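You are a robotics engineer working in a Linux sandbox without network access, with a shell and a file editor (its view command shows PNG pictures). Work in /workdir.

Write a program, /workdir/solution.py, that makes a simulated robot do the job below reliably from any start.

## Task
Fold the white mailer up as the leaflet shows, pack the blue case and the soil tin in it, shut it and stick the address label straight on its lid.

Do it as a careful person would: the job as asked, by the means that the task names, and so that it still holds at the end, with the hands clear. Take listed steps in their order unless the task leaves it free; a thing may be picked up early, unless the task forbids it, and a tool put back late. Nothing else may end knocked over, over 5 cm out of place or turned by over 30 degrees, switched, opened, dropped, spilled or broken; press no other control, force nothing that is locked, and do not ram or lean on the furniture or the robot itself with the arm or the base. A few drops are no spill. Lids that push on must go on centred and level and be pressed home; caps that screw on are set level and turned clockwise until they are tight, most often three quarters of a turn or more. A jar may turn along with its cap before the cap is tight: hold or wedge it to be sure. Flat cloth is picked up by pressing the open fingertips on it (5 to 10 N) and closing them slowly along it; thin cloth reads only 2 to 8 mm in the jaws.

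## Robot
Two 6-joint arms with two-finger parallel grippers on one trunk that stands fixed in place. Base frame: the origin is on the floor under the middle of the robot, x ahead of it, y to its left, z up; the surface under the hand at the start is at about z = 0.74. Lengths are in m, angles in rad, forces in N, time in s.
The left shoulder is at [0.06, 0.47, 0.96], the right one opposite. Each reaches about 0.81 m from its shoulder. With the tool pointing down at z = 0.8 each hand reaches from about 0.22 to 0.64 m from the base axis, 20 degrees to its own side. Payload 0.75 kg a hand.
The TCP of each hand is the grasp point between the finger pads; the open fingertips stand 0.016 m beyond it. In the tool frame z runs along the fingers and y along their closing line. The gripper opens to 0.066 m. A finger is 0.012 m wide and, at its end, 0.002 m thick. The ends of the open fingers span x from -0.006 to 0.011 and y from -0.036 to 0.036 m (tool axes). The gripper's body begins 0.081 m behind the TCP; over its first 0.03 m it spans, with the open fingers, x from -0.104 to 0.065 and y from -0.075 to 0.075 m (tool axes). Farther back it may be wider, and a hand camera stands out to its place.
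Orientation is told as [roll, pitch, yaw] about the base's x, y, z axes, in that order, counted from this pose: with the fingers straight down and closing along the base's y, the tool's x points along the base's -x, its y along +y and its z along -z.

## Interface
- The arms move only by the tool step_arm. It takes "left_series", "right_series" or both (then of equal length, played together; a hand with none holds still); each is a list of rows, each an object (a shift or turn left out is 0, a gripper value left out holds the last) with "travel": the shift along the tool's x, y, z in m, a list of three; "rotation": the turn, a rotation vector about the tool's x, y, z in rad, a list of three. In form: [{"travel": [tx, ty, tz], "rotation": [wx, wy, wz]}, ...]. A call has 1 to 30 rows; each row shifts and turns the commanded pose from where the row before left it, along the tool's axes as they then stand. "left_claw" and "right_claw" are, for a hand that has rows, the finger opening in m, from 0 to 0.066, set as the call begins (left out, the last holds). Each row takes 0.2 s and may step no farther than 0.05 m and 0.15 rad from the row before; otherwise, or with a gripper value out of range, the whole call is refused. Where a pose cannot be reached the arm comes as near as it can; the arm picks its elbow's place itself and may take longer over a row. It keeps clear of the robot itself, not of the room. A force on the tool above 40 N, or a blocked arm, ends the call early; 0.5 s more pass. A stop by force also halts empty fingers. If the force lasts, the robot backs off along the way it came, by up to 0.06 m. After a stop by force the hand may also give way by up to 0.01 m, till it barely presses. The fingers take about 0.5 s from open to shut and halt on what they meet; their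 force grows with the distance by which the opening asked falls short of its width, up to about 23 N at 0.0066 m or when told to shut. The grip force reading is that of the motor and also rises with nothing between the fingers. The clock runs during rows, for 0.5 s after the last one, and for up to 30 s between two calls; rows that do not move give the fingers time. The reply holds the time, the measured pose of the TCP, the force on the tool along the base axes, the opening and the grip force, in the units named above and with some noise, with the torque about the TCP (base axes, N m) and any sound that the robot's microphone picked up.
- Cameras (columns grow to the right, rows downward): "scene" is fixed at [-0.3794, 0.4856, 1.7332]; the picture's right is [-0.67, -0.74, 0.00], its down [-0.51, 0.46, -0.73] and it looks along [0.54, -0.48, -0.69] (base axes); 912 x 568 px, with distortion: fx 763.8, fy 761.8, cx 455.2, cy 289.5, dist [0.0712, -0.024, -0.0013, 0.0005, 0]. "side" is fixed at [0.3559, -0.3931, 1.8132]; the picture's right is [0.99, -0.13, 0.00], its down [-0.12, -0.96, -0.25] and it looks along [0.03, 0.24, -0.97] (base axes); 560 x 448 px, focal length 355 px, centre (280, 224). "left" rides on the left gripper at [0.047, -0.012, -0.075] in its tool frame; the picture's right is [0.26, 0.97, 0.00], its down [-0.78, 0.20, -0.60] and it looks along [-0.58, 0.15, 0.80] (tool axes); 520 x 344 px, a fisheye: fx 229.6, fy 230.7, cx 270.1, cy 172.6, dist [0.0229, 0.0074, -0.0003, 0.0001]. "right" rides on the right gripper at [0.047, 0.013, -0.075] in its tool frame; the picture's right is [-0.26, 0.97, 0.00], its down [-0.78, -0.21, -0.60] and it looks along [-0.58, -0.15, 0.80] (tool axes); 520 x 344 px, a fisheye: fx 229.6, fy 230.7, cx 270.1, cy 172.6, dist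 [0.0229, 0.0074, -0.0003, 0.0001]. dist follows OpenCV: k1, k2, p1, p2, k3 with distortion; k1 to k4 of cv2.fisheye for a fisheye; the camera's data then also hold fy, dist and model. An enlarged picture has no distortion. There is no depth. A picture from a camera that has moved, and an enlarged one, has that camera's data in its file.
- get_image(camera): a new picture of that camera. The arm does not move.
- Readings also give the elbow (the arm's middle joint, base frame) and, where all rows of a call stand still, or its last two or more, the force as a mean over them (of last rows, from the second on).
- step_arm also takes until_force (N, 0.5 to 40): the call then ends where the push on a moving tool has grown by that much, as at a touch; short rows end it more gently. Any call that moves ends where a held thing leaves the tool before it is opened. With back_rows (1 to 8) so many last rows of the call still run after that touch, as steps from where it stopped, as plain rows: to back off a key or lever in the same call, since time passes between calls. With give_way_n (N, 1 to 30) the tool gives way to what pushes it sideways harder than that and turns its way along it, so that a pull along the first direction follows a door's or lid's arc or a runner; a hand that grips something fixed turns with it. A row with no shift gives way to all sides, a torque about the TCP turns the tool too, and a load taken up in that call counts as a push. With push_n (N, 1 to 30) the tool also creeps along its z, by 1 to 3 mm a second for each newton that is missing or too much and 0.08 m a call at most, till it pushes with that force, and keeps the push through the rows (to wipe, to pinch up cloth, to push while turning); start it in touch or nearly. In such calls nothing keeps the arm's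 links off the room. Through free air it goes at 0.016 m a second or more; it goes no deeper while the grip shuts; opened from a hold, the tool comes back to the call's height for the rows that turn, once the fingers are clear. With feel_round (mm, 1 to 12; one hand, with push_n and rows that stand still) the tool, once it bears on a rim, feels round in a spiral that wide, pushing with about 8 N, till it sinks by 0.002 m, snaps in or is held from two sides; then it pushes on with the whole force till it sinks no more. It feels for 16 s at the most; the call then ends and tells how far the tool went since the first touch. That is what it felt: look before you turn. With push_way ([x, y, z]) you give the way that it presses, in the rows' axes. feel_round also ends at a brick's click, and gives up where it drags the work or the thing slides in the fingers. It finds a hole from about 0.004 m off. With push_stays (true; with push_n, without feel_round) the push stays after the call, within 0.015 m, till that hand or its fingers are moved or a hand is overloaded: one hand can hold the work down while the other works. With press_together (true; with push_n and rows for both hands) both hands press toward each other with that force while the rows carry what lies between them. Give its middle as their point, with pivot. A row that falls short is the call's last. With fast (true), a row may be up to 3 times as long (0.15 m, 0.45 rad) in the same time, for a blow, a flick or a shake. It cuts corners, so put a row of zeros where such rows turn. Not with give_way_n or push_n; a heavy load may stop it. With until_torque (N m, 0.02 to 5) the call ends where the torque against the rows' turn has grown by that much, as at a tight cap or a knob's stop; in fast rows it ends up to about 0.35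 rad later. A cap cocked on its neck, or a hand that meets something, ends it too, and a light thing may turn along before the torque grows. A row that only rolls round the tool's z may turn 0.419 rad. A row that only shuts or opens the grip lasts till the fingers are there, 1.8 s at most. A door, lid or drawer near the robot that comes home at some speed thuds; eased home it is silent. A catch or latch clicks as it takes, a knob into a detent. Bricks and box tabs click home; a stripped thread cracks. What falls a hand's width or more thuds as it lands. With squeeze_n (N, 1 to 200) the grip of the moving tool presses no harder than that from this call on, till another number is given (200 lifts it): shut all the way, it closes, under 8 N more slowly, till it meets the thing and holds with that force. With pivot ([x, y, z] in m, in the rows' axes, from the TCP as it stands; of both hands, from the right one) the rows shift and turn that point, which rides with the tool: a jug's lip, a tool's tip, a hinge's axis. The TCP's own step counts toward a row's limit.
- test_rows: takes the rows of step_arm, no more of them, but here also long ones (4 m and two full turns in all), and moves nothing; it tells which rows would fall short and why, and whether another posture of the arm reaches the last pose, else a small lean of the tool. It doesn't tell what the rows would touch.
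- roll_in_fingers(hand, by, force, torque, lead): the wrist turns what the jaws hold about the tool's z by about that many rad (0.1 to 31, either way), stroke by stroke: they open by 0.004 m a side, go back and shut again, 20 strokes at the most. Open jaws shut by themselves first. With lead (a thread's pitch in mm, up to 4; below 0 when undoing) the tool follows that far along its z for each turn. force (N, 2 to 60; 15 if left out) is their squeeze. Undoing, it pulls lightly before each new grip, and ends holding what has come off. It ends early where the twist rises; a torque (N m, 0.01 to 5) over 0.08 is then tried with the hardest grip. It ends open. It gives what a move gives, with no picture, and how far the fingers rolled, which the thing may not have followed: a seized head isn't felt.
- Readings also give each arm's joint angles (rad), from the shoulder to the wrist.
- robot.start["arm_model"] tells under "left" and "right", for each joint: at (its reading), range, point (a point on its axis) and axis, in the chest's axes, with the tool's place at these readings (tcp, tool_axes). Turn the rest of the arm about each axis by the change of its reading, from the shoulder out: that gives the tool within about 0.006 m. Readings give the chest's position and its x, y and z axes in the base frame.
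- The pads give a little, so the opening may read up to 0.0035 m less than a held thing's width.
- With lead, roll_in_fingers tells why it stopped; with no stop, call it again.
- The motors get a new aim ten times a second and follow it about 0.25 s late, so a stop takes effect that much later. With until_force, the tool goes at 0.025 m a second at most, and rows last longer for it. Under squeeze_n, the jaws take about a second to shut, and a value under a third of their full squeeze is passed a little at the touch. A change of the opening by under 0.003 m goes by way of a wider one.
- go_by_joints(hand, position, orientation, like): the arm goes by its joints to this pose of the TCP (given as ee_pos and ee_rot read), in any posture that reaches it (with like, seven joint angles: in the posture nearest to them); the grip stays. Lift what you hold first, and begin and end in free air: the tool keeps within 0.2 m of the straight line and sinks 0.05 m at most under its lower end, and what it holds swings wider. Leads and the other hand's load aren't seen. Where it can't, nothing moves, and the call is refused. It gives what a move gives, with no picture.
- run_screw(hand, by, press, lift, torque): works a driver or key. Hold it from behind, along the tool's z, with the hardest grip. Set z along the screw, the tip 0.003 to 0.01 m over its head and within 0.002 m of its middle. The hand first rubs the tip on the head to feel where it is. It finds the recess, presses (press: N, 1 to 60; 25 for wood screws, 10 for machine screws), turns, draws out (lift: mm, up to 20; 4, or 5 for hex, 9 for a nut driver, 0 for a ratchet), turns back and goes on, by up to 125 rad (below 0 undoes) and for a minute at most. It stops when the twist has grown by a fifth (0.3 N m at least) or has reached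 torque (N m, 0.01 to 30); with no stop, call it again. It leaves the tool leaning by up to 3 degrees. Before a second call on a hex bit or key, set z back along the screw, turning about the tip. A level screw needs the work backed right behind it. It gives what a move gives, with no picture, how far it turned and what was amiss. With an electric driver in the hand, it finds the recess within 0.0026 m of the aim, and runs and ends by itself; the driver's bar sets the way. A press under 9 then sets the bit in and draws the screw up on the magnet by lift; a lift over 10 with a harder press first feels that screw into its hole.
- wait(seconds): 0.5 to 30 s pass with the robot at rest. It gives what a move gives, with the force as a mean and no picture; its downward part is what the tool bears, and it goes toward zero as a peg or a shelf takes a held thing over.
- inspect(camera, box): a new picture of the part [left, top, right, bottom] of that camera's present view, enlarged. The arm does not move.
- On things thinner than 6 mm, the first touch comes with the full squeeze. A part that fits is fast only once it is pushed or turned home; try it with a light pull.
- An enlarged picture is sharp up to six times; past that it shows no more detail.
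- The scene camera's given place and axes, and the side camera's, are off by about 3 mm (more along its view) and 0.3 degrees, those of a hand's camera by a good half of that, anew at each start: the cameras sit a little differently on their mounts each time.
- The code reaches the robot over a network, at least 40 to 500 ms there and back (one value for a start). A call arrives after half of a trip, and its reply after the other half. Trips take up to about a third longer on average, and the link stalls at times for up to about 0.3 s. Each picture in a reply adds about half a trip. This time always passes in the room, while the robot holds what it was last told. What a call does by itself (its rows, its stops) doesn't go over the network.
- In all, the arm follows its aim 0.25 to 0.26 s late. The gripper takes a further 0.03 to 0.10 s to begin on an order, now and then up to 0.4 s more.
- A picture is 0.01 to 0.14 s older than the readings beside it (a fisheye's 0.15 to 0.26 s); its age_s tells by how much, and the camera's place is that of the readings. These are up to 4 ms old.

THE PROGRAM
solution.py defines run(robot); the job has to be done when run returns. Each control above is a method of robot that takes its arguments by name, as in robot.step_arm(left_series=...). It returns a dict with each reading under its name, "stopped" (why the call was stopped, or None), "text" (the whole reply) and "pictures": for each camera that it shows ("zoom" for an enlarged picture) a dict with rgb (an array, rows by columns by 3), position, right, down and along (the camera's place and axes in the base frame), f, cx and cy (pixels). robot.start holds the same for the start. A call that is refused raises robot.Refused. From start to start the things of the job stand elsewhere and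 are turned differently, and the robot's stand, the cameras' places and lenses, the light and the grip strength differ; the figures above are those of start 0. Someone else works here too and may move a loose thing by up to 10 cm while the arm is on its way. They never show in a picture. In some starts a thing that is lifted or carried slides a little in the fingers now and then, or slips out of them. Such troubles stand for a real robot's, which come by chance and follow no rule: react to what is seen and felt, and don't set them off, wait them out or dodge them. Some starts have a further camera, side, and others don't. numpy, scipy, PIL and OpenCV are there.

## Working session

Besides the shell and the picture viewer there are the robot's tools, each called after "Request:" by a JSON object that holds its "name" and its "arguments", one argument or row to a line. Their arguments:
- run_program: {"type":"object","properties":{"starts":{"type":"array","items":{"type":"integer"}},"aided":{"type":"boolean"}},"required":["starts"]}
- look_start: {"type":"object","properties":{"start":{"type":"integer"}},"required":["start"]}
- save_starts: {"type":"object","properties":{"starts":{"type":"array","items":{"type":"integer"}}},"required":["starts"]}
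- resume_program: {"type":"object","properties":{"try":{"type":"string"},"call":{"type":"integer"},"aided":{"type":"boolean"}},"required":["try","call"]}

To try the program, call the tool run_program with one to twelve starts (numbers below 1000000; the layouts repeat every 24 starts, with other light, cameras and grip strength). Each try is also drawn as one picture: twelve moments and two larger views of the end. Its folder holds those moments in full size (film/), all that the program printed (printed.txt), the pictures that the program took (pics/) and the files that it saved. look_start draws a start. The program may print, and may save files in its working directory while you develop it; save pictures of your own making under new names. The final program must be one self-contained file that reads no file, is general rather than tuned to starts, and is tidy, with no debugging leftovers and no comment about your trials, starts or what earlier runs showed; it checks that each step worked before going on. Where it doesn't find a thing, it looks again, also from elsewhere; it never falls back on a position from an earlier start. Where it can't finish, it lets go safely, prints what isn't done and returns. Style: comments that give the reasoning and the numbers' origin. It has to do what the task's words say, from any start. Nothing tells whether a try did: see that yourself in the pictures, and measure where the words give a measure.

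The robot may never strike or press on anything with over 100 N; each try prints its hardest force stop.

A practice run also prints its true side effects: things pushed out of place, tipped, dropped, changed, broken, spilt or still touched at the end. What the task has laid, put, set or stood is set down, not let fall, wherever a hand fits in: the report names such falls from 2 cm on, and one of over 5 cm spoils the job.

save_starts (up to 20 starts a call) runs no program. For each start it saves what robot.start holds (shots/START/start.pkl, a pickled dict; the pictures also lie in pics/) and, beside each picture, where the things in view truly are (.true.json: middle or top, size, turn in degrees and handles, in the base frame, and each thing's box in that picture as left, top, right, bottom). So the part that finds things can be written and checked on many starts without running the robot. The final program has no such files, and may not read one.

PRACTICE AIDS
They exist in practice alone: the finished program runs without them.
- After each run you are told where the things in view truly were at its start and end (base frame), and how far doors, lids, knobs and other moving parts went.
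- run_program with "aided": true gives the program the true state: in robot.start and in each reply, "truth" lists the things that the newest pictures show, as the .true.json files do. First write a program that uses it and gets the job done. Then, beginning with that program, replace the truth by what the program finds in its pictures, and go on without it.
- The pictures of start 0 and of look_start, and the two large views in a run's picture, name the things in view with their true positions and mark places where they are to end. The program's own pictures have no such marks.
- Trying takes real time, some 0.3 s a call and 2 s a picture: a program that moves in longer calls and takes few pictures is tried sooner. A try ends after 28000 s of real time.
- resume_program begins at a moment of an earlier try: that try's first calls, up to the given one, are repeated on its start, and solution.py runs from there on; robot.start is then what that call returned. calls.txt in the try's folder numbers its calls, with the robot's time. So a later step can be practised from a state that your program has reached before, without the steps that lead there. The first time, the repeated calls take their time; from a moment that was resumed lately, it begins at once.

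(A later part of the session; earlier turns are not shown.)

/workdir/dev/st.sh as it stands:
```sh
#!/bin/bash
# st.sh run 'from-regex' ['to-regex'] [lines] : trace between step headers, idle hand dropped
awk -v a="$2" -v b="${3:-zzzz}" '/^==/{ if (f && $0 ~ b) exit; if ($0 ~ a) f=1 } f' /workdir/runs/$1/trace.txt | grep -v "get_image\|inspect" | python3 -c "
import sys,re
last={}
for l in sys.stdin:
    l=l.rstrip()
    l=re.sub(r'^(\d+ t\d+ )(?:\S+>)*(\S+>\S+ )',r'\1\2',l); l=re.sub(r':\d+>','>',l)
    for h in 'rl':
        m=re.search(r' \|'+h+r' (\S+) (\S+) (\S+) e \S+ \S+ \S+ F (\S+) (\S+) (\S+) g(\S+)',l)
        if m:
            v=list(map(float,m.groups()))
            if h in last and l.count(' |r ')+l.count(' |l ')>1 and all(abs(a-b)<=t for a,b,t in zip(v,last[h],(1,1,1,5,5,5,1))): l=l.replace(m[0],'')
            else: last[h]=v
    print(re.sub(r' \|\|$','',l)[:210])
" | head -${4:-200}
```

Request:
{"name": "run_program", "arguments": {
  "starts": [12,2,10,17],
  "aided": true
}}

```text
start 12: the program ran to its end; ended at 387 s after 250 calls; force stops 0; side effects: none; picture: runs/086_start12/film.png
truly, at the start (base frame, m): white mailer middle [0.407, -0.028, 0.741], turned 160.0 degrees; blue case middle [0.292, -0.422, 0.757], turned 96.0 degrees; white mailer inside top [0.406, -0.032, 0.743], turned 160.0 degrees; soil tin middle [0.369, -0.414, 0.757], turned 96.0 degrees; address label middle [0.301, 0.312, 0.815], turned -89.0 degrees; outgoing samples board middle [0.339, -0.417, 0.744], turned 96.0 degrees; white mailer right wall top middle [0.261, 0.024, 0.741], turned to 0.0 degrees (shut 90.0, open 0.0); white mailer right outer wall middle [0.292, 0.013, 0.741], turned to -0.0 degrees (shut 90.0, open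 0.0); white mailer tuck flap middle [0.321, -0.27, 0.741], turned to -0.0 degrees (shut 90.0, open 0.0); white mailer right inner wall middle [0.231, 0.034, 0.741], turned to 0.0 degrees (shut 90.0, open 0.0); white mailer right front ear middle [0.327, 0.092, 0.741], turned to -0.0 degrees (shut 90.0, open 0.0); white mailer left lid wing middle [0.445, -0.228, 0.741], turned to 0.0 degrees (shut 90.0, open 0.0); white mailer right back ear middle [0.269, -0.071, 0.741], turned to 0.0 degrees (shut 90.0, open 0.0); white mailer front wall middle [0.436, 0.054, 0.741], turned to 0.0 degrees (shut 90.0, open 0.0); white mailer lid middle [0.348, -0.193, 0.741], turned to -0.0 degrees (shut 90.0, open 0.0); white mailer back wall middle [0.377, -0.111, 0.741], turned to -0.0 degrees (shut 90.0, open 0.0)
truly, at the end (base frame, m): white mailer middle [0.358, 0.009, 0.741], turned -121.0 degrees; blue case middle [0.292, -0.422, 0.757], turned 96.0 degrees; white mailer inside top [0.362, 0.007, 0.743], turned -121.0 degrees; soil tin middle [0.369, -0.414, 0.757], turned 96.0 degrees; address label middle [0.301, 0.312, 0.815], turned -89.0 degrees; label feeder middle [0.341, 0.313, 0.777], turned -89.0 degrees; white mailer left front ear middle [0.345, 0.153, 0.742], turned to 0.3 degrees (shut 90.0, open 0.0); white mailer right back ear middle [0.372, -0.135, 0.742], turned to 0.2 degrees (shut 90.0, open 0.0); white mailer right lid wing middle [0.455, -0.17, 0.742], turned to 0.1 degrees (shut 90.0, open 0.0); white mailer left inner wall middle [0.455, 0.169, 0.742], turned to -0.0 degrees (shut 90.0, open 0.0); white mailer left wall top middle [0.439, 0.142, 0.742], turned to 0.4 degrees (shut 90.0, open 0.0); white mailer right inner wall middle [0.261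, -0.15, 0.742], turned to 0.1 degrees (shut 90.0, open 0.0); white mailer right wall top middle [0.278, -0.123, 0.742], turned to 0.3 degrees (shut 90.0, open 0.0); white mailer left outer wall middle [0.422, 0.114, 0.742], turned to 0.0 degrees (shut 90.0, open 0.0); white mailer right outer wall middle [0.295, -0.095, 0.742], turned to 0.1 degrees (shut 90.0, open 0.0); white mailer back wall middle [0.434, -0.037, 0.742], turned to 0.0 degrees (shut 90.0, open 0.0)
truly, parts that move: white mailer right wall top turns from 90 (shut) to 0 (open) degrees: 0 at the start, -0.1 to 0.8 on the way, 0.3 at the end; white mailer right outer wall turns from 90 (shut) to 0 (open) degrees: -0 at the start, -0.1 to 0.1 on the way, 0.1 at the end; white mailer tuck flap turns from 90 (shut) to 0 (open) degrees: -0 at the start, -0.1 to -0 on the way, -0 at the end; white mailer right inner wall turns from 90 (shut) to 0 (open) degrees: 0 at the start, 0 to 0.1 on the way, 0.1 at the end; white mailer right front ear turns from 90 (shut) to 0 (open) degrees: -0 at the start, -0 to 0.3 on the way, 0.3 at the end; white mailer left lid wing turns from 90 (shut) to 0 (open) degrees: 0 at the start, 0 to 0.1 on the way, 0.1 at the end; white mailer right back ear turns from 90 (shut) to 0 (open) degrees: 0 at the start, 0 to 0.2 on the way, 0.2 at the end; white mailer front wall turns from 90 (shut) to 0 (open) degrees: 0 at the start, 0 to 0.1 on the way, 0 at the end
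Trying again to lift the right back ear: the left hand cannot reach.
== 170 t248 lift the right back ear #2
Trying again to lift the right back ear: the left hand cannot reach.
== 188 t283 lift the right back ear #3
Trying again to lift the right back ear: the left hand cannot reach.
== 205 t318 lift the right back ear #4
Trying again to lift the right back ear: the left hand cannot reach.
== 250 t384 lift the right back ear #5
HALT at lift the right back ear
END calls 250 t 384 pics 113

start 2: the program ran to its end; ended at 796 s after 381 calls; force stops 0; side effects: none; picture: runs/086_start2/film.png
truly, at the start (base frame, m): white mailer middle [0.312, -0.183, 0.741], turned -88.0 degrees; blue case middle [0.51, -0.519, 0.757], turned -162.0 degrees; white mailer inside top [0.316, -0.183, 0.743], turned -88.0 degrees; soil tin middle [0.486, -0.445, 0.757], turned -162.0 degrees; address label middle [0.337, 0.205, 0.815], turned -96.0 degrees; white mailer left inner wall middle [0.307, 0.004, 0.741], turned to 0.0 degrees (shut 90.0, open 0.0); white mailer left wall top middle [0.308, -0.028, 0.741], turned to 0.0 degrees (shut 90.0, open 0.0); white mailer left outer wall middle [0.309, -0.06, 0.741], turned to -0.0 degrees (shut 90.0, open 0.0); white mailer left front ear middle [0.222, -0.069, 0.741], turned to -0.0 degrees (shut 90.0, open 0.0); white mailer left back ear middle [0.395, -0.064, 0.741], turned to 0.0 degrees (shut 90.0, open 0.0); label feeder middle [0.378, 0.201, 0.777], turned -96.0 degrees; white mailer front wall middle [0.225, -0.185, 0.741], turned to 0.0 degrees (shut 90.0, open 0.0); white mailer right inner wall middle [0.318, -0.369, 0.741], turned to 0.0 degrees (shut 90.0, open 0.0); white mailer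 left lid wing middle [0.485, -0.074, 0.741], turned to 0.0 degrees (shut 90.0, open 0.0); white mailer back wall middle [0.401, -0.18, 0.741], turned to -0.0 degrees (shut 90.0, open 0.0); white mailer right wall top middle [0.317, -0.338, 0.741], turned to 0.0 degrees (shut 90.0, open 0.0)
truly, at the end (base frame, m): white mailer middle [0.369, -0.152, 0.741], turned -92.0 degrees; blue case middle [0.51, -0.519, 0.757], turned -162.0 degrees; white mailer inside top [0.373, -0.152, 0.743], turned -92.0 degrees; soil tin middle [0.486, -0.445, 0.757], turned -162.0 degrees; address label middle [0.337, 0.205, 0.815], turned -96.0 degrees; white mailer right lid wing middle [0.438, -0.258, 0.857], turned to 0.3 degrees (shut 90.0, open 0.0); white mailer right inner wall middle [0.363, -0.338, 0.746], turned to 7.2 degrees (shut 90.0, open 0.0); white mailer right front ear middle [0.331, -0.242, 0.771], turned to 86.2 degrees (shut 90.0, open 0.0); white mailer right wall top middle [0.364, -0.307, 0.742], turned to 0.2 degrees (shut 90.0, open 0.0); white mailer right back ear middle [0.402, -0.244, 0.772], turned to 88.5 degrees (shut 90.0, open 0.0); white mailer right outer wall middle [0.365, -0.274, 0.742], turned to 0.2 degrees (shut 90.0, open 0.0); label feeder middle [0.378, 0.201, 0.777], turned -96.0 degrees; white mailer tuck flap middle [0.451, -0.155, 0.938], turned to -0.0 degrees (shut 90.0, open 0.0); white mailer lid middle [0.442, -0.154, 0.856], turned to 0.0 degrees (shut 90.0, open 0.0); white mailer front wall middle [0.308, -0.15, 0.77], turned to 85.3 degrees (shut 90.0, open 0.0); white mailer back wall middle [0.432, -0.154, 0.77], turned to 83.4 degrees (shut 90.0, open 0.0)
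truly, parts that move: white mailer left inner wall turns from 90 (shut) to 0 (open) degrees: 0 at the start, 0 to 111 on the way, 98.9 at the end; white mailer left wall top turns from 90 (shut) to 0 (open) degrees: 0 at the start, 0 to 97.5 on the way, 80.3 at the end; white mailer left outer wall turns from 90 (shut) to 0 (open) degrees: -0 at the start, -0.2 to 90.7 on the way, 89.5 at the end; white mailer left front ear turns from 90 (shut) to 0 (open) degrees: -0 at the start, -11.6 to 150 on the way, 89.5 at the end; white mailer left back ear turns from 90 (shut) to 0 (open) degrees: 0 at the start, 0 to 164.6 on the way, 89.5 at the end; white mailer front wall turns from 90 (shut) to 0 (open) degrees: 0 at the start, 0 to 140.3 on the way, 85.3 at the end; white mailer right inner wall turns from 90 (shut) to 0 (open) degrees: 0 at the start, 0 to 25.8 on the way, 7.2 at the end; white mailer left lid wing turns from 90 (shut) to 0 (open) degrees: 0 at the start, 0 to 0.2 on the way, 0.2 at the end
Trying again to lift the left back ear: the edge slipped from the fingertip.
== 104 t214 lift the left back ear #2
-- REFUSED go_by_joints ['make_room:1933', 'slide:1911', 'carry:1883', 'arrive:909', 'take_aim:951'] it found no way there; nothing moved
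-- REFUSED go_by_joints ['make_room:1933', 'slide:1911', 'carry:1883', 'arrive:909', 'take_aim:951'] it found no way there; nothing moved
Trying again to roll the other side wall: right hand out of reach, approached as far as the arm can: row 4 (row 4: the arm would meet the other arm; short by 0.008 m and 0.0 rad).
-- REFUSED go_by_joints ['back_off:2042', 'let_go:1358', 'take_aim:951'] it found no way there; nothing moved
-- REFUSED go_by_joints ['back_off:2042', 'let_go:1358', 'take_aim:951'] it found no way there; nothing moved
== 357 t741 roll the other side wall #2
Trying again to roll the other side wall: right hand out of reach, approached as far as the arm can: row 12 (row 12: the arm would meet the other arm; short by 0.019 m and 0.087 rad).
== 365 t757 roll the other side wall #3
Trying again to roll the other side wall: right hand out of reach, approached as far as the arm can: row 20 (row 20: the arm would meet the other arm; short by 0.014 m and 0.122 rad).
== 377 t794 roll the other side wall #4
HALT at roll the other side wall
END calls 377 t 794 pics 115 lI=99 lR=80 lO=90 lFE=90 lBE=90 FW=85 rI=7 BW=83 rBE=88 rFE=86

start 10: the program ran to its end; ended at 998 s after 650 calls; force stops 0; side effects: none; picture: runs/086_start10/film.png
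truly, at the start (base frame, m): white mailer middle [0.341, 0.01, 0.741], turned -82.0 degrees; blue case middle [0.556, -0.223, 0.757], turned 84.0 degrees; white mailer inside top [0.345, 0.01, 0.743], turned -82.0 degrees; soil tin middle [0.634, -0.232, 0.757], turned 84.0 degrees; address label middle [0.399, 0.421, 0.815], turned -98.0 degrees; white mailer right outer wall middle [0.358, -0.112, 0.741], turned to -0.0 degrees (shut 90.0, open 0.0); white mailer right wall top middle [0.363, -0.144, 0.741], turned to 0.0 degrees (shut 90.0, open 0.0); white mailer right front ear middle [0.271, -0.117, 0.741], turned to -0.0 degrees (shut 90.0, open 0.0); white mailer right inner wall middle [0.367, -0.175, 0.741], turned to 0.0 degrees (shut 90.0, open 0.0); white mailer left front ear middle [0.239, 0.112, 0.741], turned to -0.0 degrees (shut 90.0, open 0.0); white mailer left outer wall middle [0.324, 0.131, 0.741], turned to -0.0 degrees (shut 90.0, open 0.0); white mailer right back ear middle [0.443, -0.093, 0.741], turned to 0.0 degrees (shut 90.0, open 0.0); white mailer left wall top middle [0.319, 0.163, 0.741], turned to 0.0 degrees (shut 90.0, open 0.0); white mailer left inner wall middle [0.315, 0.194, 0.741], turned to 0.0 degrees (shut 90.0, open 0.0); white mailer front wall middle [0.254, -0.003, 0.741], turned to -0.0 degrees (shut 90.0, open 0.0); white mailer back wall middle [0.428, 0.022, 0.741], turned to -0.0 degrees (shut 90.0, open 0.0)
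truly, at the end (base frame, m): white mailer middle [0.405, 0.011, 0.741], turned -86.0 degrees; blue case middle [0.391, 0.009, 0.752], turned 96.0 degrees; white mailer inside top [0.409, 0.011, 0.743], turned -86.0 degrees; soil tin middle [0.436, -0.011, 0.752], turned 88.0 degrees; address label middle [0.407, 0.012, 0.799], turned -86.0 degrees; label feeder middle [0.439, 0.415, 0.777], turned -98.0 degrees; white mailer left wall top middle [0.399, 0.101, 0.8], turned to 79.6 degrees (shut 90.0, open 0.0); white mailer left outer wall middle [0.399, 0.104, 0.771], turned to 89.6 degrees (shut 90.0, open 0.0); white mailer left front ear middle [0.367, 0.098, 0.769], turned to 89.5 degrees (shut 90.0, open 0.0); white mailer right wall top middle [0.411, -0.079, 0.8], turned to 81.9 degrees (shut 90.0, open 0.0); white mailer left inner wall middle [0.399, 0.097, 0.772], turned to 99.6 degrees (shut 90.0, open 0.0); white mailer left back ear middle [0.432, 0.103, 0.77], turned to 89.5 degrees (shut 90.0, open 0.0); white mailer left lid wing middle [0.401, 0.088, 0.776], turned to 102.1 degrees (shut 90.0, open 0.0); white mailer right front ear middle [0.379, -0.081, 0.769], turned to 89.5 degrees (shut 90.0, open 0.0); white mailer right outer wall middle [0.411, -0.083, 0.771], turned to 89.6 degrees (shut 90.0, open 0.0); white mailer right inner wall middle [0.411, -0.076, 0.772], turned to 97.3 degrees (shut 90.0, open 0.0)
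truly, parts that move: white mailer right outer wall turns from 90 (shut) to 0 (open) degrees: -0 at the start, -0.2 to 91.1 on the way, 89.6 at the end; white mailer right wall top turns from 90 (shut) to 0 (open) degrees: 0 at the start, 0 to 89.9 on the way, 81.9 at the end; white mailer right front ear turns from 90 (shut) to 0 (open) degrees: -0 at the start, -10.1 to 150.1 on the way, 89.5 at the end; white mailer right inner wall turns from 90 (shut) to 0 (open) degrees: 0 at the start, 0 to 110.6 on the way, 97.3 at the end; white mailer left front ear turns from 90 (shut) to 0 (open) degrees: -0 at the start, -10.1 to 150 on the way, 89.5 at the end; white mailer left outer wall turns from 90 (shut) to 0 (open) degrees: -0 at the start, -0.1 to 90.5 on the way, 89.6 at the end; white mailer right back ear turns from 90 (shut) to 0 (open) degrees: 0 at the start, 0 to 166.3 on the way, 89.5 at the end; white mailer left wall top turns from 90 (shut) to 0 (open) degrees: 0 at the start, 0 to 92.9 on the way, 79.6 at the end
   LOOK 392 14 -86 err [ 0.7 -0.3 -0. ] L=89(98) agree 173/195 cpu 0.4 WRONG
== 632 t966 square the walls #2
END calls 650 t 998 pics 175 rO=90 rR=82 rFE=90 rI=97 lFE=90 lO=90 rBE=90 lR=80 lI=100 FW=91 BW=89 lBE=90 lW=102 rW=103 L=93 T=86

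start 17: the program ran to its end; ended at 213 s after 90 calls; force stops 0; side effects: none; picture: runs/086_start17/film.png
truly, at the start (base frame, m): white mailer middle [0.307, -0.11, 0.741], turned -64.0 degrees; blue case middle [0.544, -0.471, 0.757], turned -123.0 degrees; white mailer inside top [0.31, -0.108, 0.743], turned -64.0 degrees; soil tin middle [0.478, -0.429, 0.757], turned -123.0 degrees; address label middle [0.301, 0.206, 0.815], turned -92.0 degrees; white mailer left outer wall middle [0.253, 0.0, 0.741], turned to -0.0 degrees (shut 90.0, open 0.0); white mailer left back ear middle [0.333, 0.032, 0.741], turned to 0.0 degrees (shut 90.0, open 0.0); white mailer left wall top middle [0.238, 0.029, 0.741], turned to 0.0 degrees (shut 90.0, open 0.0); white mailer left inner wall middle [0.224, 0.057, 0.741], turned to 0.0 degrees (shut 90.0, open 0.0); white mailer back wall middle [0.386, -0.071, 0.741], turned to -0.0 degrees (shut 90.0, open 0.0); white mailer left front ear middle [0.178, -0.044, 0.741], turned to -0.0 degrees (shut 90.0, open 0.0); white mailer front wall middle [0.228, -0.149, 0.741], turned to 0.0 degrees (shut 90.0, open 0.0); white mailer left lid wing middle [0.419, 0.06, 0.741], turned to 0.0 degrees (shut 90.0, open 0.0); white mailer lid middle [0.463, -0.033, 0.741], turned to -0.0 degrees (shut 90.0, open 0.0); label feeder middle [0.341, 0.205, 0.777], turned -92.0 degrees; white mailer right outer wall middle [0.361, -0.22, 0.741], turned to -0.0 degrees (shut 90.0, open 0.0)
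truly, at the end (base frame, m): white mailer middle [0.307, -0.11, 0.741], turned -64.0 degrees; blue case middle [0.544, -0.471, 0.757], turned -123.0 degrees; white mailer inside top [0.31, -0.108, 0.743], turned -64.0 degrees; soil tin middle [0.478, -0.429, 0.757], turned -123.0 degrees; address label middle [0.301, 0.206, 0.815], turned -92.0 degrees; label feeder middle [0.341, 0.205, 0.777], turned -92.0 degrees; white mailer right inner wall middle [0.389, -0.278, 0.741], turned to 0.0 degrees (shut 90.0, open 0.0); white mailer right wall top middle [0.375, -0.249, 0.741], turned to 0.0 degrees (shut 90.0, open 0.0); white mailer right front ear middle [0.28, -0.252, 0.741], turned to -0.0 degrees (shut 90.0, open 0.0); white mailer right outer wall middle [0.361, -0.22, 0.741], turned to -0.0 degrees (shut 90.0, open 0.0); outgoing samples board middle [0.504, -0.445, 0.744], turned -123.0 degrees; white mailer right back ear middle [0.436, -0.176, 0.741], turned to 0.0 degrees (shut 90.0, open 0.0); white mailer front wall middle [0.228, -0.149, 0.741], turned to 0.0 degrees (shut 90.0, open 0.0); white mailer back wall middle [0.386, -0.071, 0.741], turned to -0.0 degrees (shut 90.0, open 0.0); white mailer right lid wing middle [0.51, -0.125, 0.741], turned to 0.0 degrees (shut 90.0, open 0.0); white mailer left lid wing middle [0.419, 0.06, 0.741], turned to 0.0 degrees (shut 90.0, open 0.0)
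truly, parts that move: white mailer left outer wall turns from 90 (shut) to 0 (open) degrees: -0 at the start, -0 to -0 on the way, -0 at the end; white mailer left back ear turns from 90 (shut) to 0 (open) degrees: 0 at the start, 0 to 0 on the way, 0 at the end; white mailer left wall top turns from 90 (shut) to 0 (open) degrees: 0 at the start, 0 to 0 on the way, 0 at the end; white mailer left inner wall turns from 90 (shut) to 0 (open) degrees: 0 at the start, 0 to 0 on the way, 0 at the end; white mailer back wall turns from 90 (shut) to 0 (open) degrees: -0 at the start, -0 to -0 on the way, -0 at the end; white mailer left front ear turns from 90 (shut) to 0 (open) degrees: -0 at the start, -0 to -0 on the way, -0 at the end; white mailer front wall turns from 90 (shut) to 0 (open) degrees: 0 at the start, 0 to 0 on the way, 0 at the end; white mailer left lid wing turns from 90 (shut) to 0 (open) degrees: 0 at the start, 0 to 0 on the way, 0 at the end
Trying again to lift the right back ear: the left hand cannot reach.
== 53 t115 lift the right back ear #2
Trying again to lift the right back ear: the left hand cannot reach.
== 66 t148 lift the right back ear #3
Trying again to lift the right back ear: the left hand cannot reach.
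== 78 t180 lift the right back ear #4
Trying again to lift the right back ear: the left hand cannot reach.
== 90 t212 lift the right back ear #5
HALT at lift the right back ear
END calls 90 t 212 pics 43
```

```bash
cd /workdir; echo 17; sed -n '/^== 41/,/^== 66/p' runs/086_start17/trace.txt | grep -vE 'inspect|get_image' | cut -c1-160 | head -24; echo 12; grep -E '^==|SETBACK|LOOK|drag:18[0-9]+ ' runs/086_start12/trace.txt | cut -c1-165 | sed 's/make_room:[0-9]*>//' | awk '!/LOOK/ || /unsure|FAIL/' | head -50; grep -n "" runs/086_start12/sol.py | sed -n '1886,1906p' | cut -c1-60
```

```text
17
== 41 t75 lift the right back ear
42 t92 slide:1910>approach:1026>fly:943 |r 137 2 65 e 0 2 0 F 1 -2 0 g20.5 ||
43 t99 slide:1910>approach:1026>fly:943 |l -151 36 80 e -14 36 15 F -4 -1 1 g20.5 ||
44 t101 slide:1910>approach:1026>fly:943 |l -137 1 66 e 0 1 2 F -2 0 0 g20.5 ||
   LOOK 306 -111 -64 err [ 0.3 -0.7 -0.1] agree 341/362 cpu 0.3
48 t103 slide:1910>approach:1030>arrive:909 |r 137 -1 64 e 0 -1 -1 F -1 5 -2 g20.5 |l -138 -1 65 e 0 -1 0 F -3 0 1 g20.5 ||
   SETBACK the left hand cannot reach
49 t107 back_off:2046>fly:943 |r 225 -84 191 e 0 0 1 F 0 2 0 g20.5 ||
50 t114 back_off:2046>fly:943 |l -375 221 182 e 29 -4 -8 F 3 2 1 g20.5 ||
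51 t115 back_off:2046>fly:943 |l -403 225 191 e 1 0 1 F 1 2 1 g20.5 ||
   LOOK 306 -111 -64 err [-0.1  0.  -0. ] rBE=-0(0) agree 338/364 cpu 0.3
== 53 t115 lift the right back ear #2
54 t124 slide:1910>approach:1026>fly:943 |r 138 0 64 e 0 0 -1 F 1 -2 1 g20.5 ||
55 t131 slide:1910>approach:1026>fly:943 |l -152 36 79 e -15 36 14 F -2 0 0 g20.5 ||
56 t133 slide:1910>approach:1026>fly:943 |l -137 -1 64 e 0 -1 0 F -3 0 0 g20.5 ||
   LOOK 306 -112 -64 err [ 0.5 -0.8 -0.2] agree 337/359 cpu 0.4
60 t135 slide:1910>approach:1030>arrive:909 |r 136 1 64 e -1 1 -1 F 0 3 -1 g20.5 |l -137 -1 65 e 0 -1 0 F -4 -1 0 g20.5 ||
61 t136 slide:1910>approach:1030>arrive:913 |r 137 -1 65 e -1 -1 0 F 0 2 -1 g20.5 ||
   SETBACK the left hand cannot reach
62 t140 back_off:2046>fly:943 |r 224 -84 191 e 0 -1 1 F -1 2 0 g20.5 ||
63 t147 back_off:2046>fly:943 |l -375 221 182 e 29 -4 -8 F 2 1 0 g20.5 ||
64 t148 back_off:2046>fly:943 |l -404 225 190 e 0 0 0 F 3 1 0 g20.5 ||
   LOOK 306 -111 -64 err [-0.1  0.1 -0. ] rBE=-0(0) agree 340/365 cpu 0.6
== 66 t148 lift the right back ear #3
12
== 41 t80 lift the right back ear
52 t115 slide:1911>drag:1895 |r -171 190 2 e -6 4 -1 F 6 5 9 g21.0 |l 55 -78 5 e 1 0 1 F -4 -1 8 g20.3 || box 410 -20 -169
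78 t143 slide:1911>drag:1895 |r -68 168 3 e -1 -4 0 F 5 4 7 g20.6 |l -3 -167 5 e -2 -3 0 F 0 5 8 g20.3 || box 406 56 -152
101 t168 slide:1911>drag:1895 |r -27 251 3 e -1 0 0 F 8 0 6 g20.6 |l -119 -24 5 e -4 -3 0 F -5 4 9 g19.9 || box 387 58 -142
124 t195 slide:1911>drag:1895 |r 164 50 4 e 1 1 0 F -3 -6 7 g20.6 |l 71 -75 5 e 4 2 1 F -4 -5 13 g20.6 || box 374 30 -128
144 t216 slide:1911>drag:1895 |r 159 -1 3 e 5 1 0 F -4 -1 10 g20.3 |l 34 -105 5 e 4 -4 1 F -2 4 5 g20.6 || box 355 20 -121
   SETBACK the left hand cannot reach
== 170 t248 lift the right back ear #2
   SETBACK the left hand cannot reach
== 188 t283 lift the right back ear #3
   SETBACK the left hand cannot reach
== 205 t318 lift the right back ear #4
215 t340 slide:1911>drag:1895 |r 148 -4 3 e 3 2 0 F -4 3 8 g19.9 |l 8 -92 5 e -5 1 0 F -10 -4 18 g20.6 || box 358 12 -121
   SETBACK the left hand cannot reach
   LOOK 357 7 -121 unsure err [-0.1 -0.2 -0.3] rBE=-0(0) agree 370/394 cpu 1.1
== 250 t384 lift the right back ear #5
1886:
1887:def drag(rig, moves, end):
1888:    """Two hands press on the card and take it along. T
1889:    press(rig, *moves)
1890:    hands, way, drags = [move.hand for move in moves], 
1891:    for move in moves:
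1892:        pose = rig.goal(move.hand)
1893:        shift = way[-1](pose.p) - pose.p
1894:        drags.append(move.hand.to(*[part @ pose for par
1895:    rig.go(*drags, step=10, swing=4, hold=1)
1896:    # The soft arms fall short and the fingertips creep
1897:    with suppress(Setback):
1898:        for _ in range(3):
1899:            rig.look(hands=hands)
1900:            tips = np.array([rig.where(hand).p for hand
1901:            lacks = (rig.frame.inverse() @ flat(*end))(
1902:            most = np.linalg.norm(lacks, axis=1).max()
1903:            if most < 6:
1904:                break
1905:            rig.go(*[hand.to(rig.goal(hand) + lack * mi
1906:    rig.go(*[hand.to(rig.where(hand) + 10 * Z, rig.wher
```

```bash
cd /workdir; grep -E '^==' runs/086_start2/trace.txt | tr '\n' ';'; echo; dev/st.sh 086_start2 'roll the other side wall' '#3' 60 | cut -c1-190 | head -40; dev/st.sh 086_start10 'wipe the label' 'END' 80 | cut -c1-170 | awk 'NR<14 || NR>30'
```

```text
== 41 t89 lift the right back ear;== 54 t120 lift the right side wall;== 67 t142 fold the right back ear;== 88 t181 lift the left back ear;== 104 t214 lift the left back ear #2;== 117 t241 lift the left side wall;== 129 t274 slid to 352 -92 -70 cpu 3;== 144 t298 fold the left back ear;== 167 t338 lift the front wall;== 180 t363 fold the front wall;== 204 t421 fold the left front ear;== 217 t453 slid to 330 -101 -90 cpu 5;== 240 t502 fold the right front ear;== 260 t544 roll one side wall;== 273 t577 slid to 338 -140 -90 cpu 7;== 332 t683 roll the other side wall;== 357 t741 roll the other side wall #2;== 365 t757 roll the other side wall #3;== 377 t794 roll the other side wall #4;
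== 332 t683 roll the other side wall
333 t691 approach>fly:943 |r -88 -16 98 e 1 2 0 F 3 0 1 g27.9
   LOOK 336 -153 -89 err [-0.5 -0.6  0.1] agree 119/139 cpu 0.2
336 t694 approach>arrive:909 |r -89 -17 98 e 1 1 0 F 7 0 1 g27.9
337 t696 grasp>arrive:909 |r -89 -19 38 e 0 -1 0 F 0 2 1 g27.9
338 t697 carry>grasp:1083 |r -91 -18 38 e -1 0 0 F 3 -2 1 g8.4 || box 334 -152 -90
339 t699 carry>arrive:909 |r -116 5 39 e 66 -63 0 F 3 -2 0 g8.4 || box 357 -126 -90 tilt1
   >> right hand out of reach, approached as far as the arm can: row 4 (row 4: the arm would meet the other arm; short by 0.008 m and 0.0 rad)
-- REFUSED go_by_joints ['make_room:1933', 'slide:1911', 'carry:1883', 'arrive:909', 'take_aim:951'] it found no way there; nothing moved
-- REFUSED go_by_joints ['make_room:1933', 'slide:1911', 'carry:1883', 'arrive:909', 'take_aim:951'] it found no way there; nothing moved
   SETBACK right hand out of reach, approached as far as the arm can: row 4 (row 4: the arm would meet the other arm; short by 0.008 m and 0.0 rad)
340 t702 back_off>let_go:1357 |r -117 6 40 e -1 1 1 F 2 -2 0 g22.4
341 t703 back_off>let_go:1358 |r -117 6 40 e -1 15 -52 F 3 -3 1 g22.4
   >> right hand out of reach, approached as far as the arm can: row 1 (row 1: the arm would meet the other arm; short by 0.022 m and 0.017 rad)
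-- REFUSED go_by_joints ['back_off:2042', 'let_go:1358', 'take_aim:951'] it found no way there; nothing moved
-- REFUSED go_by_joints ['back_off:2042', 'let_go:1358', 'take_aim:951'] it found no way there; nothing moved
342 t712 back_off>fly:943 |r 198 -4 188 e 2 4 -2 F -1 0 2 g22.4 || box 369 -152 -92
343 t713 fly>take_aim:951 |r 199 -7 186 e 3 2 -4 F -1 2 -1 g22.4
344 t720 back_off>fly:943 |l -503 0 194 e 1 1 4 F 1 2 0 g65.8
345 t721 fly>take_aim:951 |l -503 0 193 e 0 1 3 F 1 1 0 g65.8
   LOOK 372 -152 -92 unsure err [-0.7  0.6  0.1] rO=-1(0) lO=88(90?) agree 536/640 cpu 7.2
352 t736 review>fly:943 |r 209 8 181 e -1 2 1 F 0 -3 0 g65.9
353 t741 review>fly:943 |l -209 -6 181 e 0 0 1 F -4 -3 -1 g65.8
   LOOK 372 -151 -92 err [-1.3  0.8  0.5] rO=-1(0?) lO=88(90) agree 470/577 cpu 1.0
== 357 t741 roll the other side wall #2
358 t750 approach>fly:943 |r -49 2 113 e 40 20 15 F 2 -1 0 g28.0
   >> right hand out of reach, approached as far as the arm can: row 12 (row 12: the arm would meet the other arm; short by 0.019 m and 0.087 rad)
359 t752 fly>take_aim:951 |r -50 2 113 e 0 0 0 F 2 -1 -1 g28.0
360 t753 fly>take_aim:951 |l -209 -6 181 e -1 -1 0 F -2 -1 0 g65.8
   SETBACK right hand out of reach, approached as far as the arm can: row 12 (row 12: the arm would meet the other arm; short by 0.019 m and 0.087 rad)
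361 t755 back_off>fly:943 |r -49 1 115 e -249 37 -75 F 0 0 -2 g28.0
   >> right hand out of reach, approached as far as the arm can: row 1 (row 1: the arm would meet the other arm; short by 0.004 m and 0.0 rad)
362 t756 fly>take_aim:951 |r -50 2 116 e -1 1 1 F -2 1 0 g28.0
363 t757 fly>take_aim:951 |l -208 -6 181 e 0 0 0 F 0 0 -1 g65.8
   LOOK 372 -152 -92 err [-0.6  0.2  0.4] rO=-1(0?) lO=89(90) agree 154/170 cpu 0.7
== 587 t891 wipe the label down
   way 0
588 t898 approach>fly:943 |l 2 6 103 e 1 0 2 F -4 -2 1 g0.0
589 t904 approach>fly:943 |r 88 1 106 e 0 1 -1 F 2 -3 0 g0.0
   LOOK 395 11 -84 err [ 1.7  0.  -0.2] agree 160/201 cpu 0.4
593 t905 approach>arrive:909 |r 88 -1 107 e 0 -1 0 F 1 -3 2 g0.0 |l 1 6 100 e 0 0 0 F 3 1 -1 g0.0
594 t906 wipe_label>press:1068 |r 88 0 71 e 0 0 1 F 0 1 1 g0.0
595 t907 wipe_label>press:1069 |r 90 -1 61 e 2 -1 -1 F 6 -6 20 g0.0
596 t909 wipe_label:1699 |l -5 6 61 e -1 0 0 F 1 1 1 g0.0
597 t910 wipe_label:1700 |l 35 12 61 e -4 6 1 F -9 -2 7 g0.0 || BW=88
598 t912 wipe_label:1699 |l 7 6 61 e 1 0 -1 F 1 0 1 g0.0
599 t913 wipe_label:1700 |l -38 3 60 e 0 -3 -1 F 6 1 2 g0.0
600 t915 wipe_label:1699 |l -6 14 61 e -2 -5 -1 F -3 -2 5 g0.0
618 t942 wipe_label:1699 |l 4 -20 61 e -2 1 -1 F 2 0 1 g0.0
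619 t943 wipe_label:1700 |l -38 -22 58 e -1 -2 -2 F 6 1 2 g0.0
620 t944 wipe_label:1699 |l -7 -38 58 e -3 -6 -4 F -3 -1 1 g0.0
621 t946 wipe_label:1700 |l 36 -32 59 e -3 0 -2 F -5 -1 1 g0.0
622 t947 wipe_label:1699 |l 5 -32 61 e -1 0 -1 F 1 0 1 g0.0
623 t949 wipe_label:1700 |l -38 -33 58 e -1 -1 -3 F 5 1 1 g0.0
624 t950 wipe_label>lift:1077 |r 86 0 98 e -2 0 -4 F 0 1 -3 g0.0 |l -39 -29 99 e -2 3 -2 F 0 -1 -2 g0.0
625 t956 park>fly:943 |r 353 -100 190 e 0 1 0 F 0 3 0 g65.8
626 t959 withdraw>fly:943 |l -211 -18 171 e -1 2 1 F 2 2 0 g0.0
   LOOK 408 12 -88 unsure err [ 5.5 -0.3  0. ] agree 54/87 cpu 0.3
628 t963 review>fly:943 |r 211 -9 179 e 2 -1 -1 F 2 -3 0 g65.8
629 t966 review>fly:943 |l -211 10 179 e -1 2 -1 F -2 -2 0 g66.0
   LOOK 408 12 -87 err [ 4.8 -0.3  0.5] agree 182/244 cpu 0.3
== 632 t966 square the walls #2
   way 0
633 t971 approach>fly:943 |r 0 -85 102 e 0 0 2 F 0 1 2 g0.0
634 t975 approach>fly:943 |l 0 83 99 e 0 -2 -1 F -5 -4 1 g0.0
   LOOK 409 14 -88 unsure err [5.9 1.9 0.1] agree 86/137 cpu 0.6
638 t977 approach>arrive:909 |r 1 -86 100 e 1 -1 0 F 3 -1 1 g0.0 |l 0 85 100 e 0 0 0 F -4 -5 0 g0.0
639 t978 square_up>arrive:909 |r 1 -80 46 e 1 0 1 F 0 0 2 g0.0 |l 1 76 42 e 1 -4 -3 F 0 1 0 g0.0
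640 t979 square_up>arrive:913 |r 1 -81 44 e 1 -1 -1 F 4 -2 1 g0.0 |l 0 80 44 e 0 0 -1 F 0 -1 1 g0.0
641 t980 square_up>arrive:913 |r 0 -81 44 e 0 -1 -1 F 4 -2 0 g0.0
642 t982 square_up:1624 |r 0 -69 44 e 0 -2 -1 F 3 -12 0 g0.0 |l 1 64 42 e 1 -3 -3 F 3 13 -3 g0.0 || box 403 12 -85 tilt1 BW=89 L=93 T=86
643 t984 square_up:1626 |r -2 -86 43 e -2 -1 -4 F -4 3 -2 g0.0 |l -2 87 48 e -2 2 1 F -5 -4 2 g0.0 || box 405 11 -86
644 t985 square_up>lift:1077 |r -1 -87 98 e -1 -2 -4 F 0 -1 -3 g0.0 |l -3 84 99 e -3 -1 -3 F 0 0 -2 g0.0
645 t991 park>fly:943 |r 358 -94 191 e -3 1 1 F -2 2 -1 g65.8
646 t994 withdraw>fly:943 |l -211 22 170 e -1 2 0 F 3 3 0 g0.0
   LOOK 407 10 -86 err [-0.6 -0.8  0.1] L=95(93) agree 140/153 cpu 0.4
649 t996 park>fly:943 |r 354 -102 189 e 0 0 -1 F 0 -2 -1 g65.8
650 t998 park>fly:943 |l -347 -50 195 e -3 4 5 F 1 2 -1 g65.8
END calls 650 t 998 pics 175 rO=90 rR=82 rFE=90 rI=97 lFE=90 lO=90 rBE=90 lR=80 lI=100 FW=91 BW=89 lBE=90 lW=102 rW=103 L=93 T=86
```

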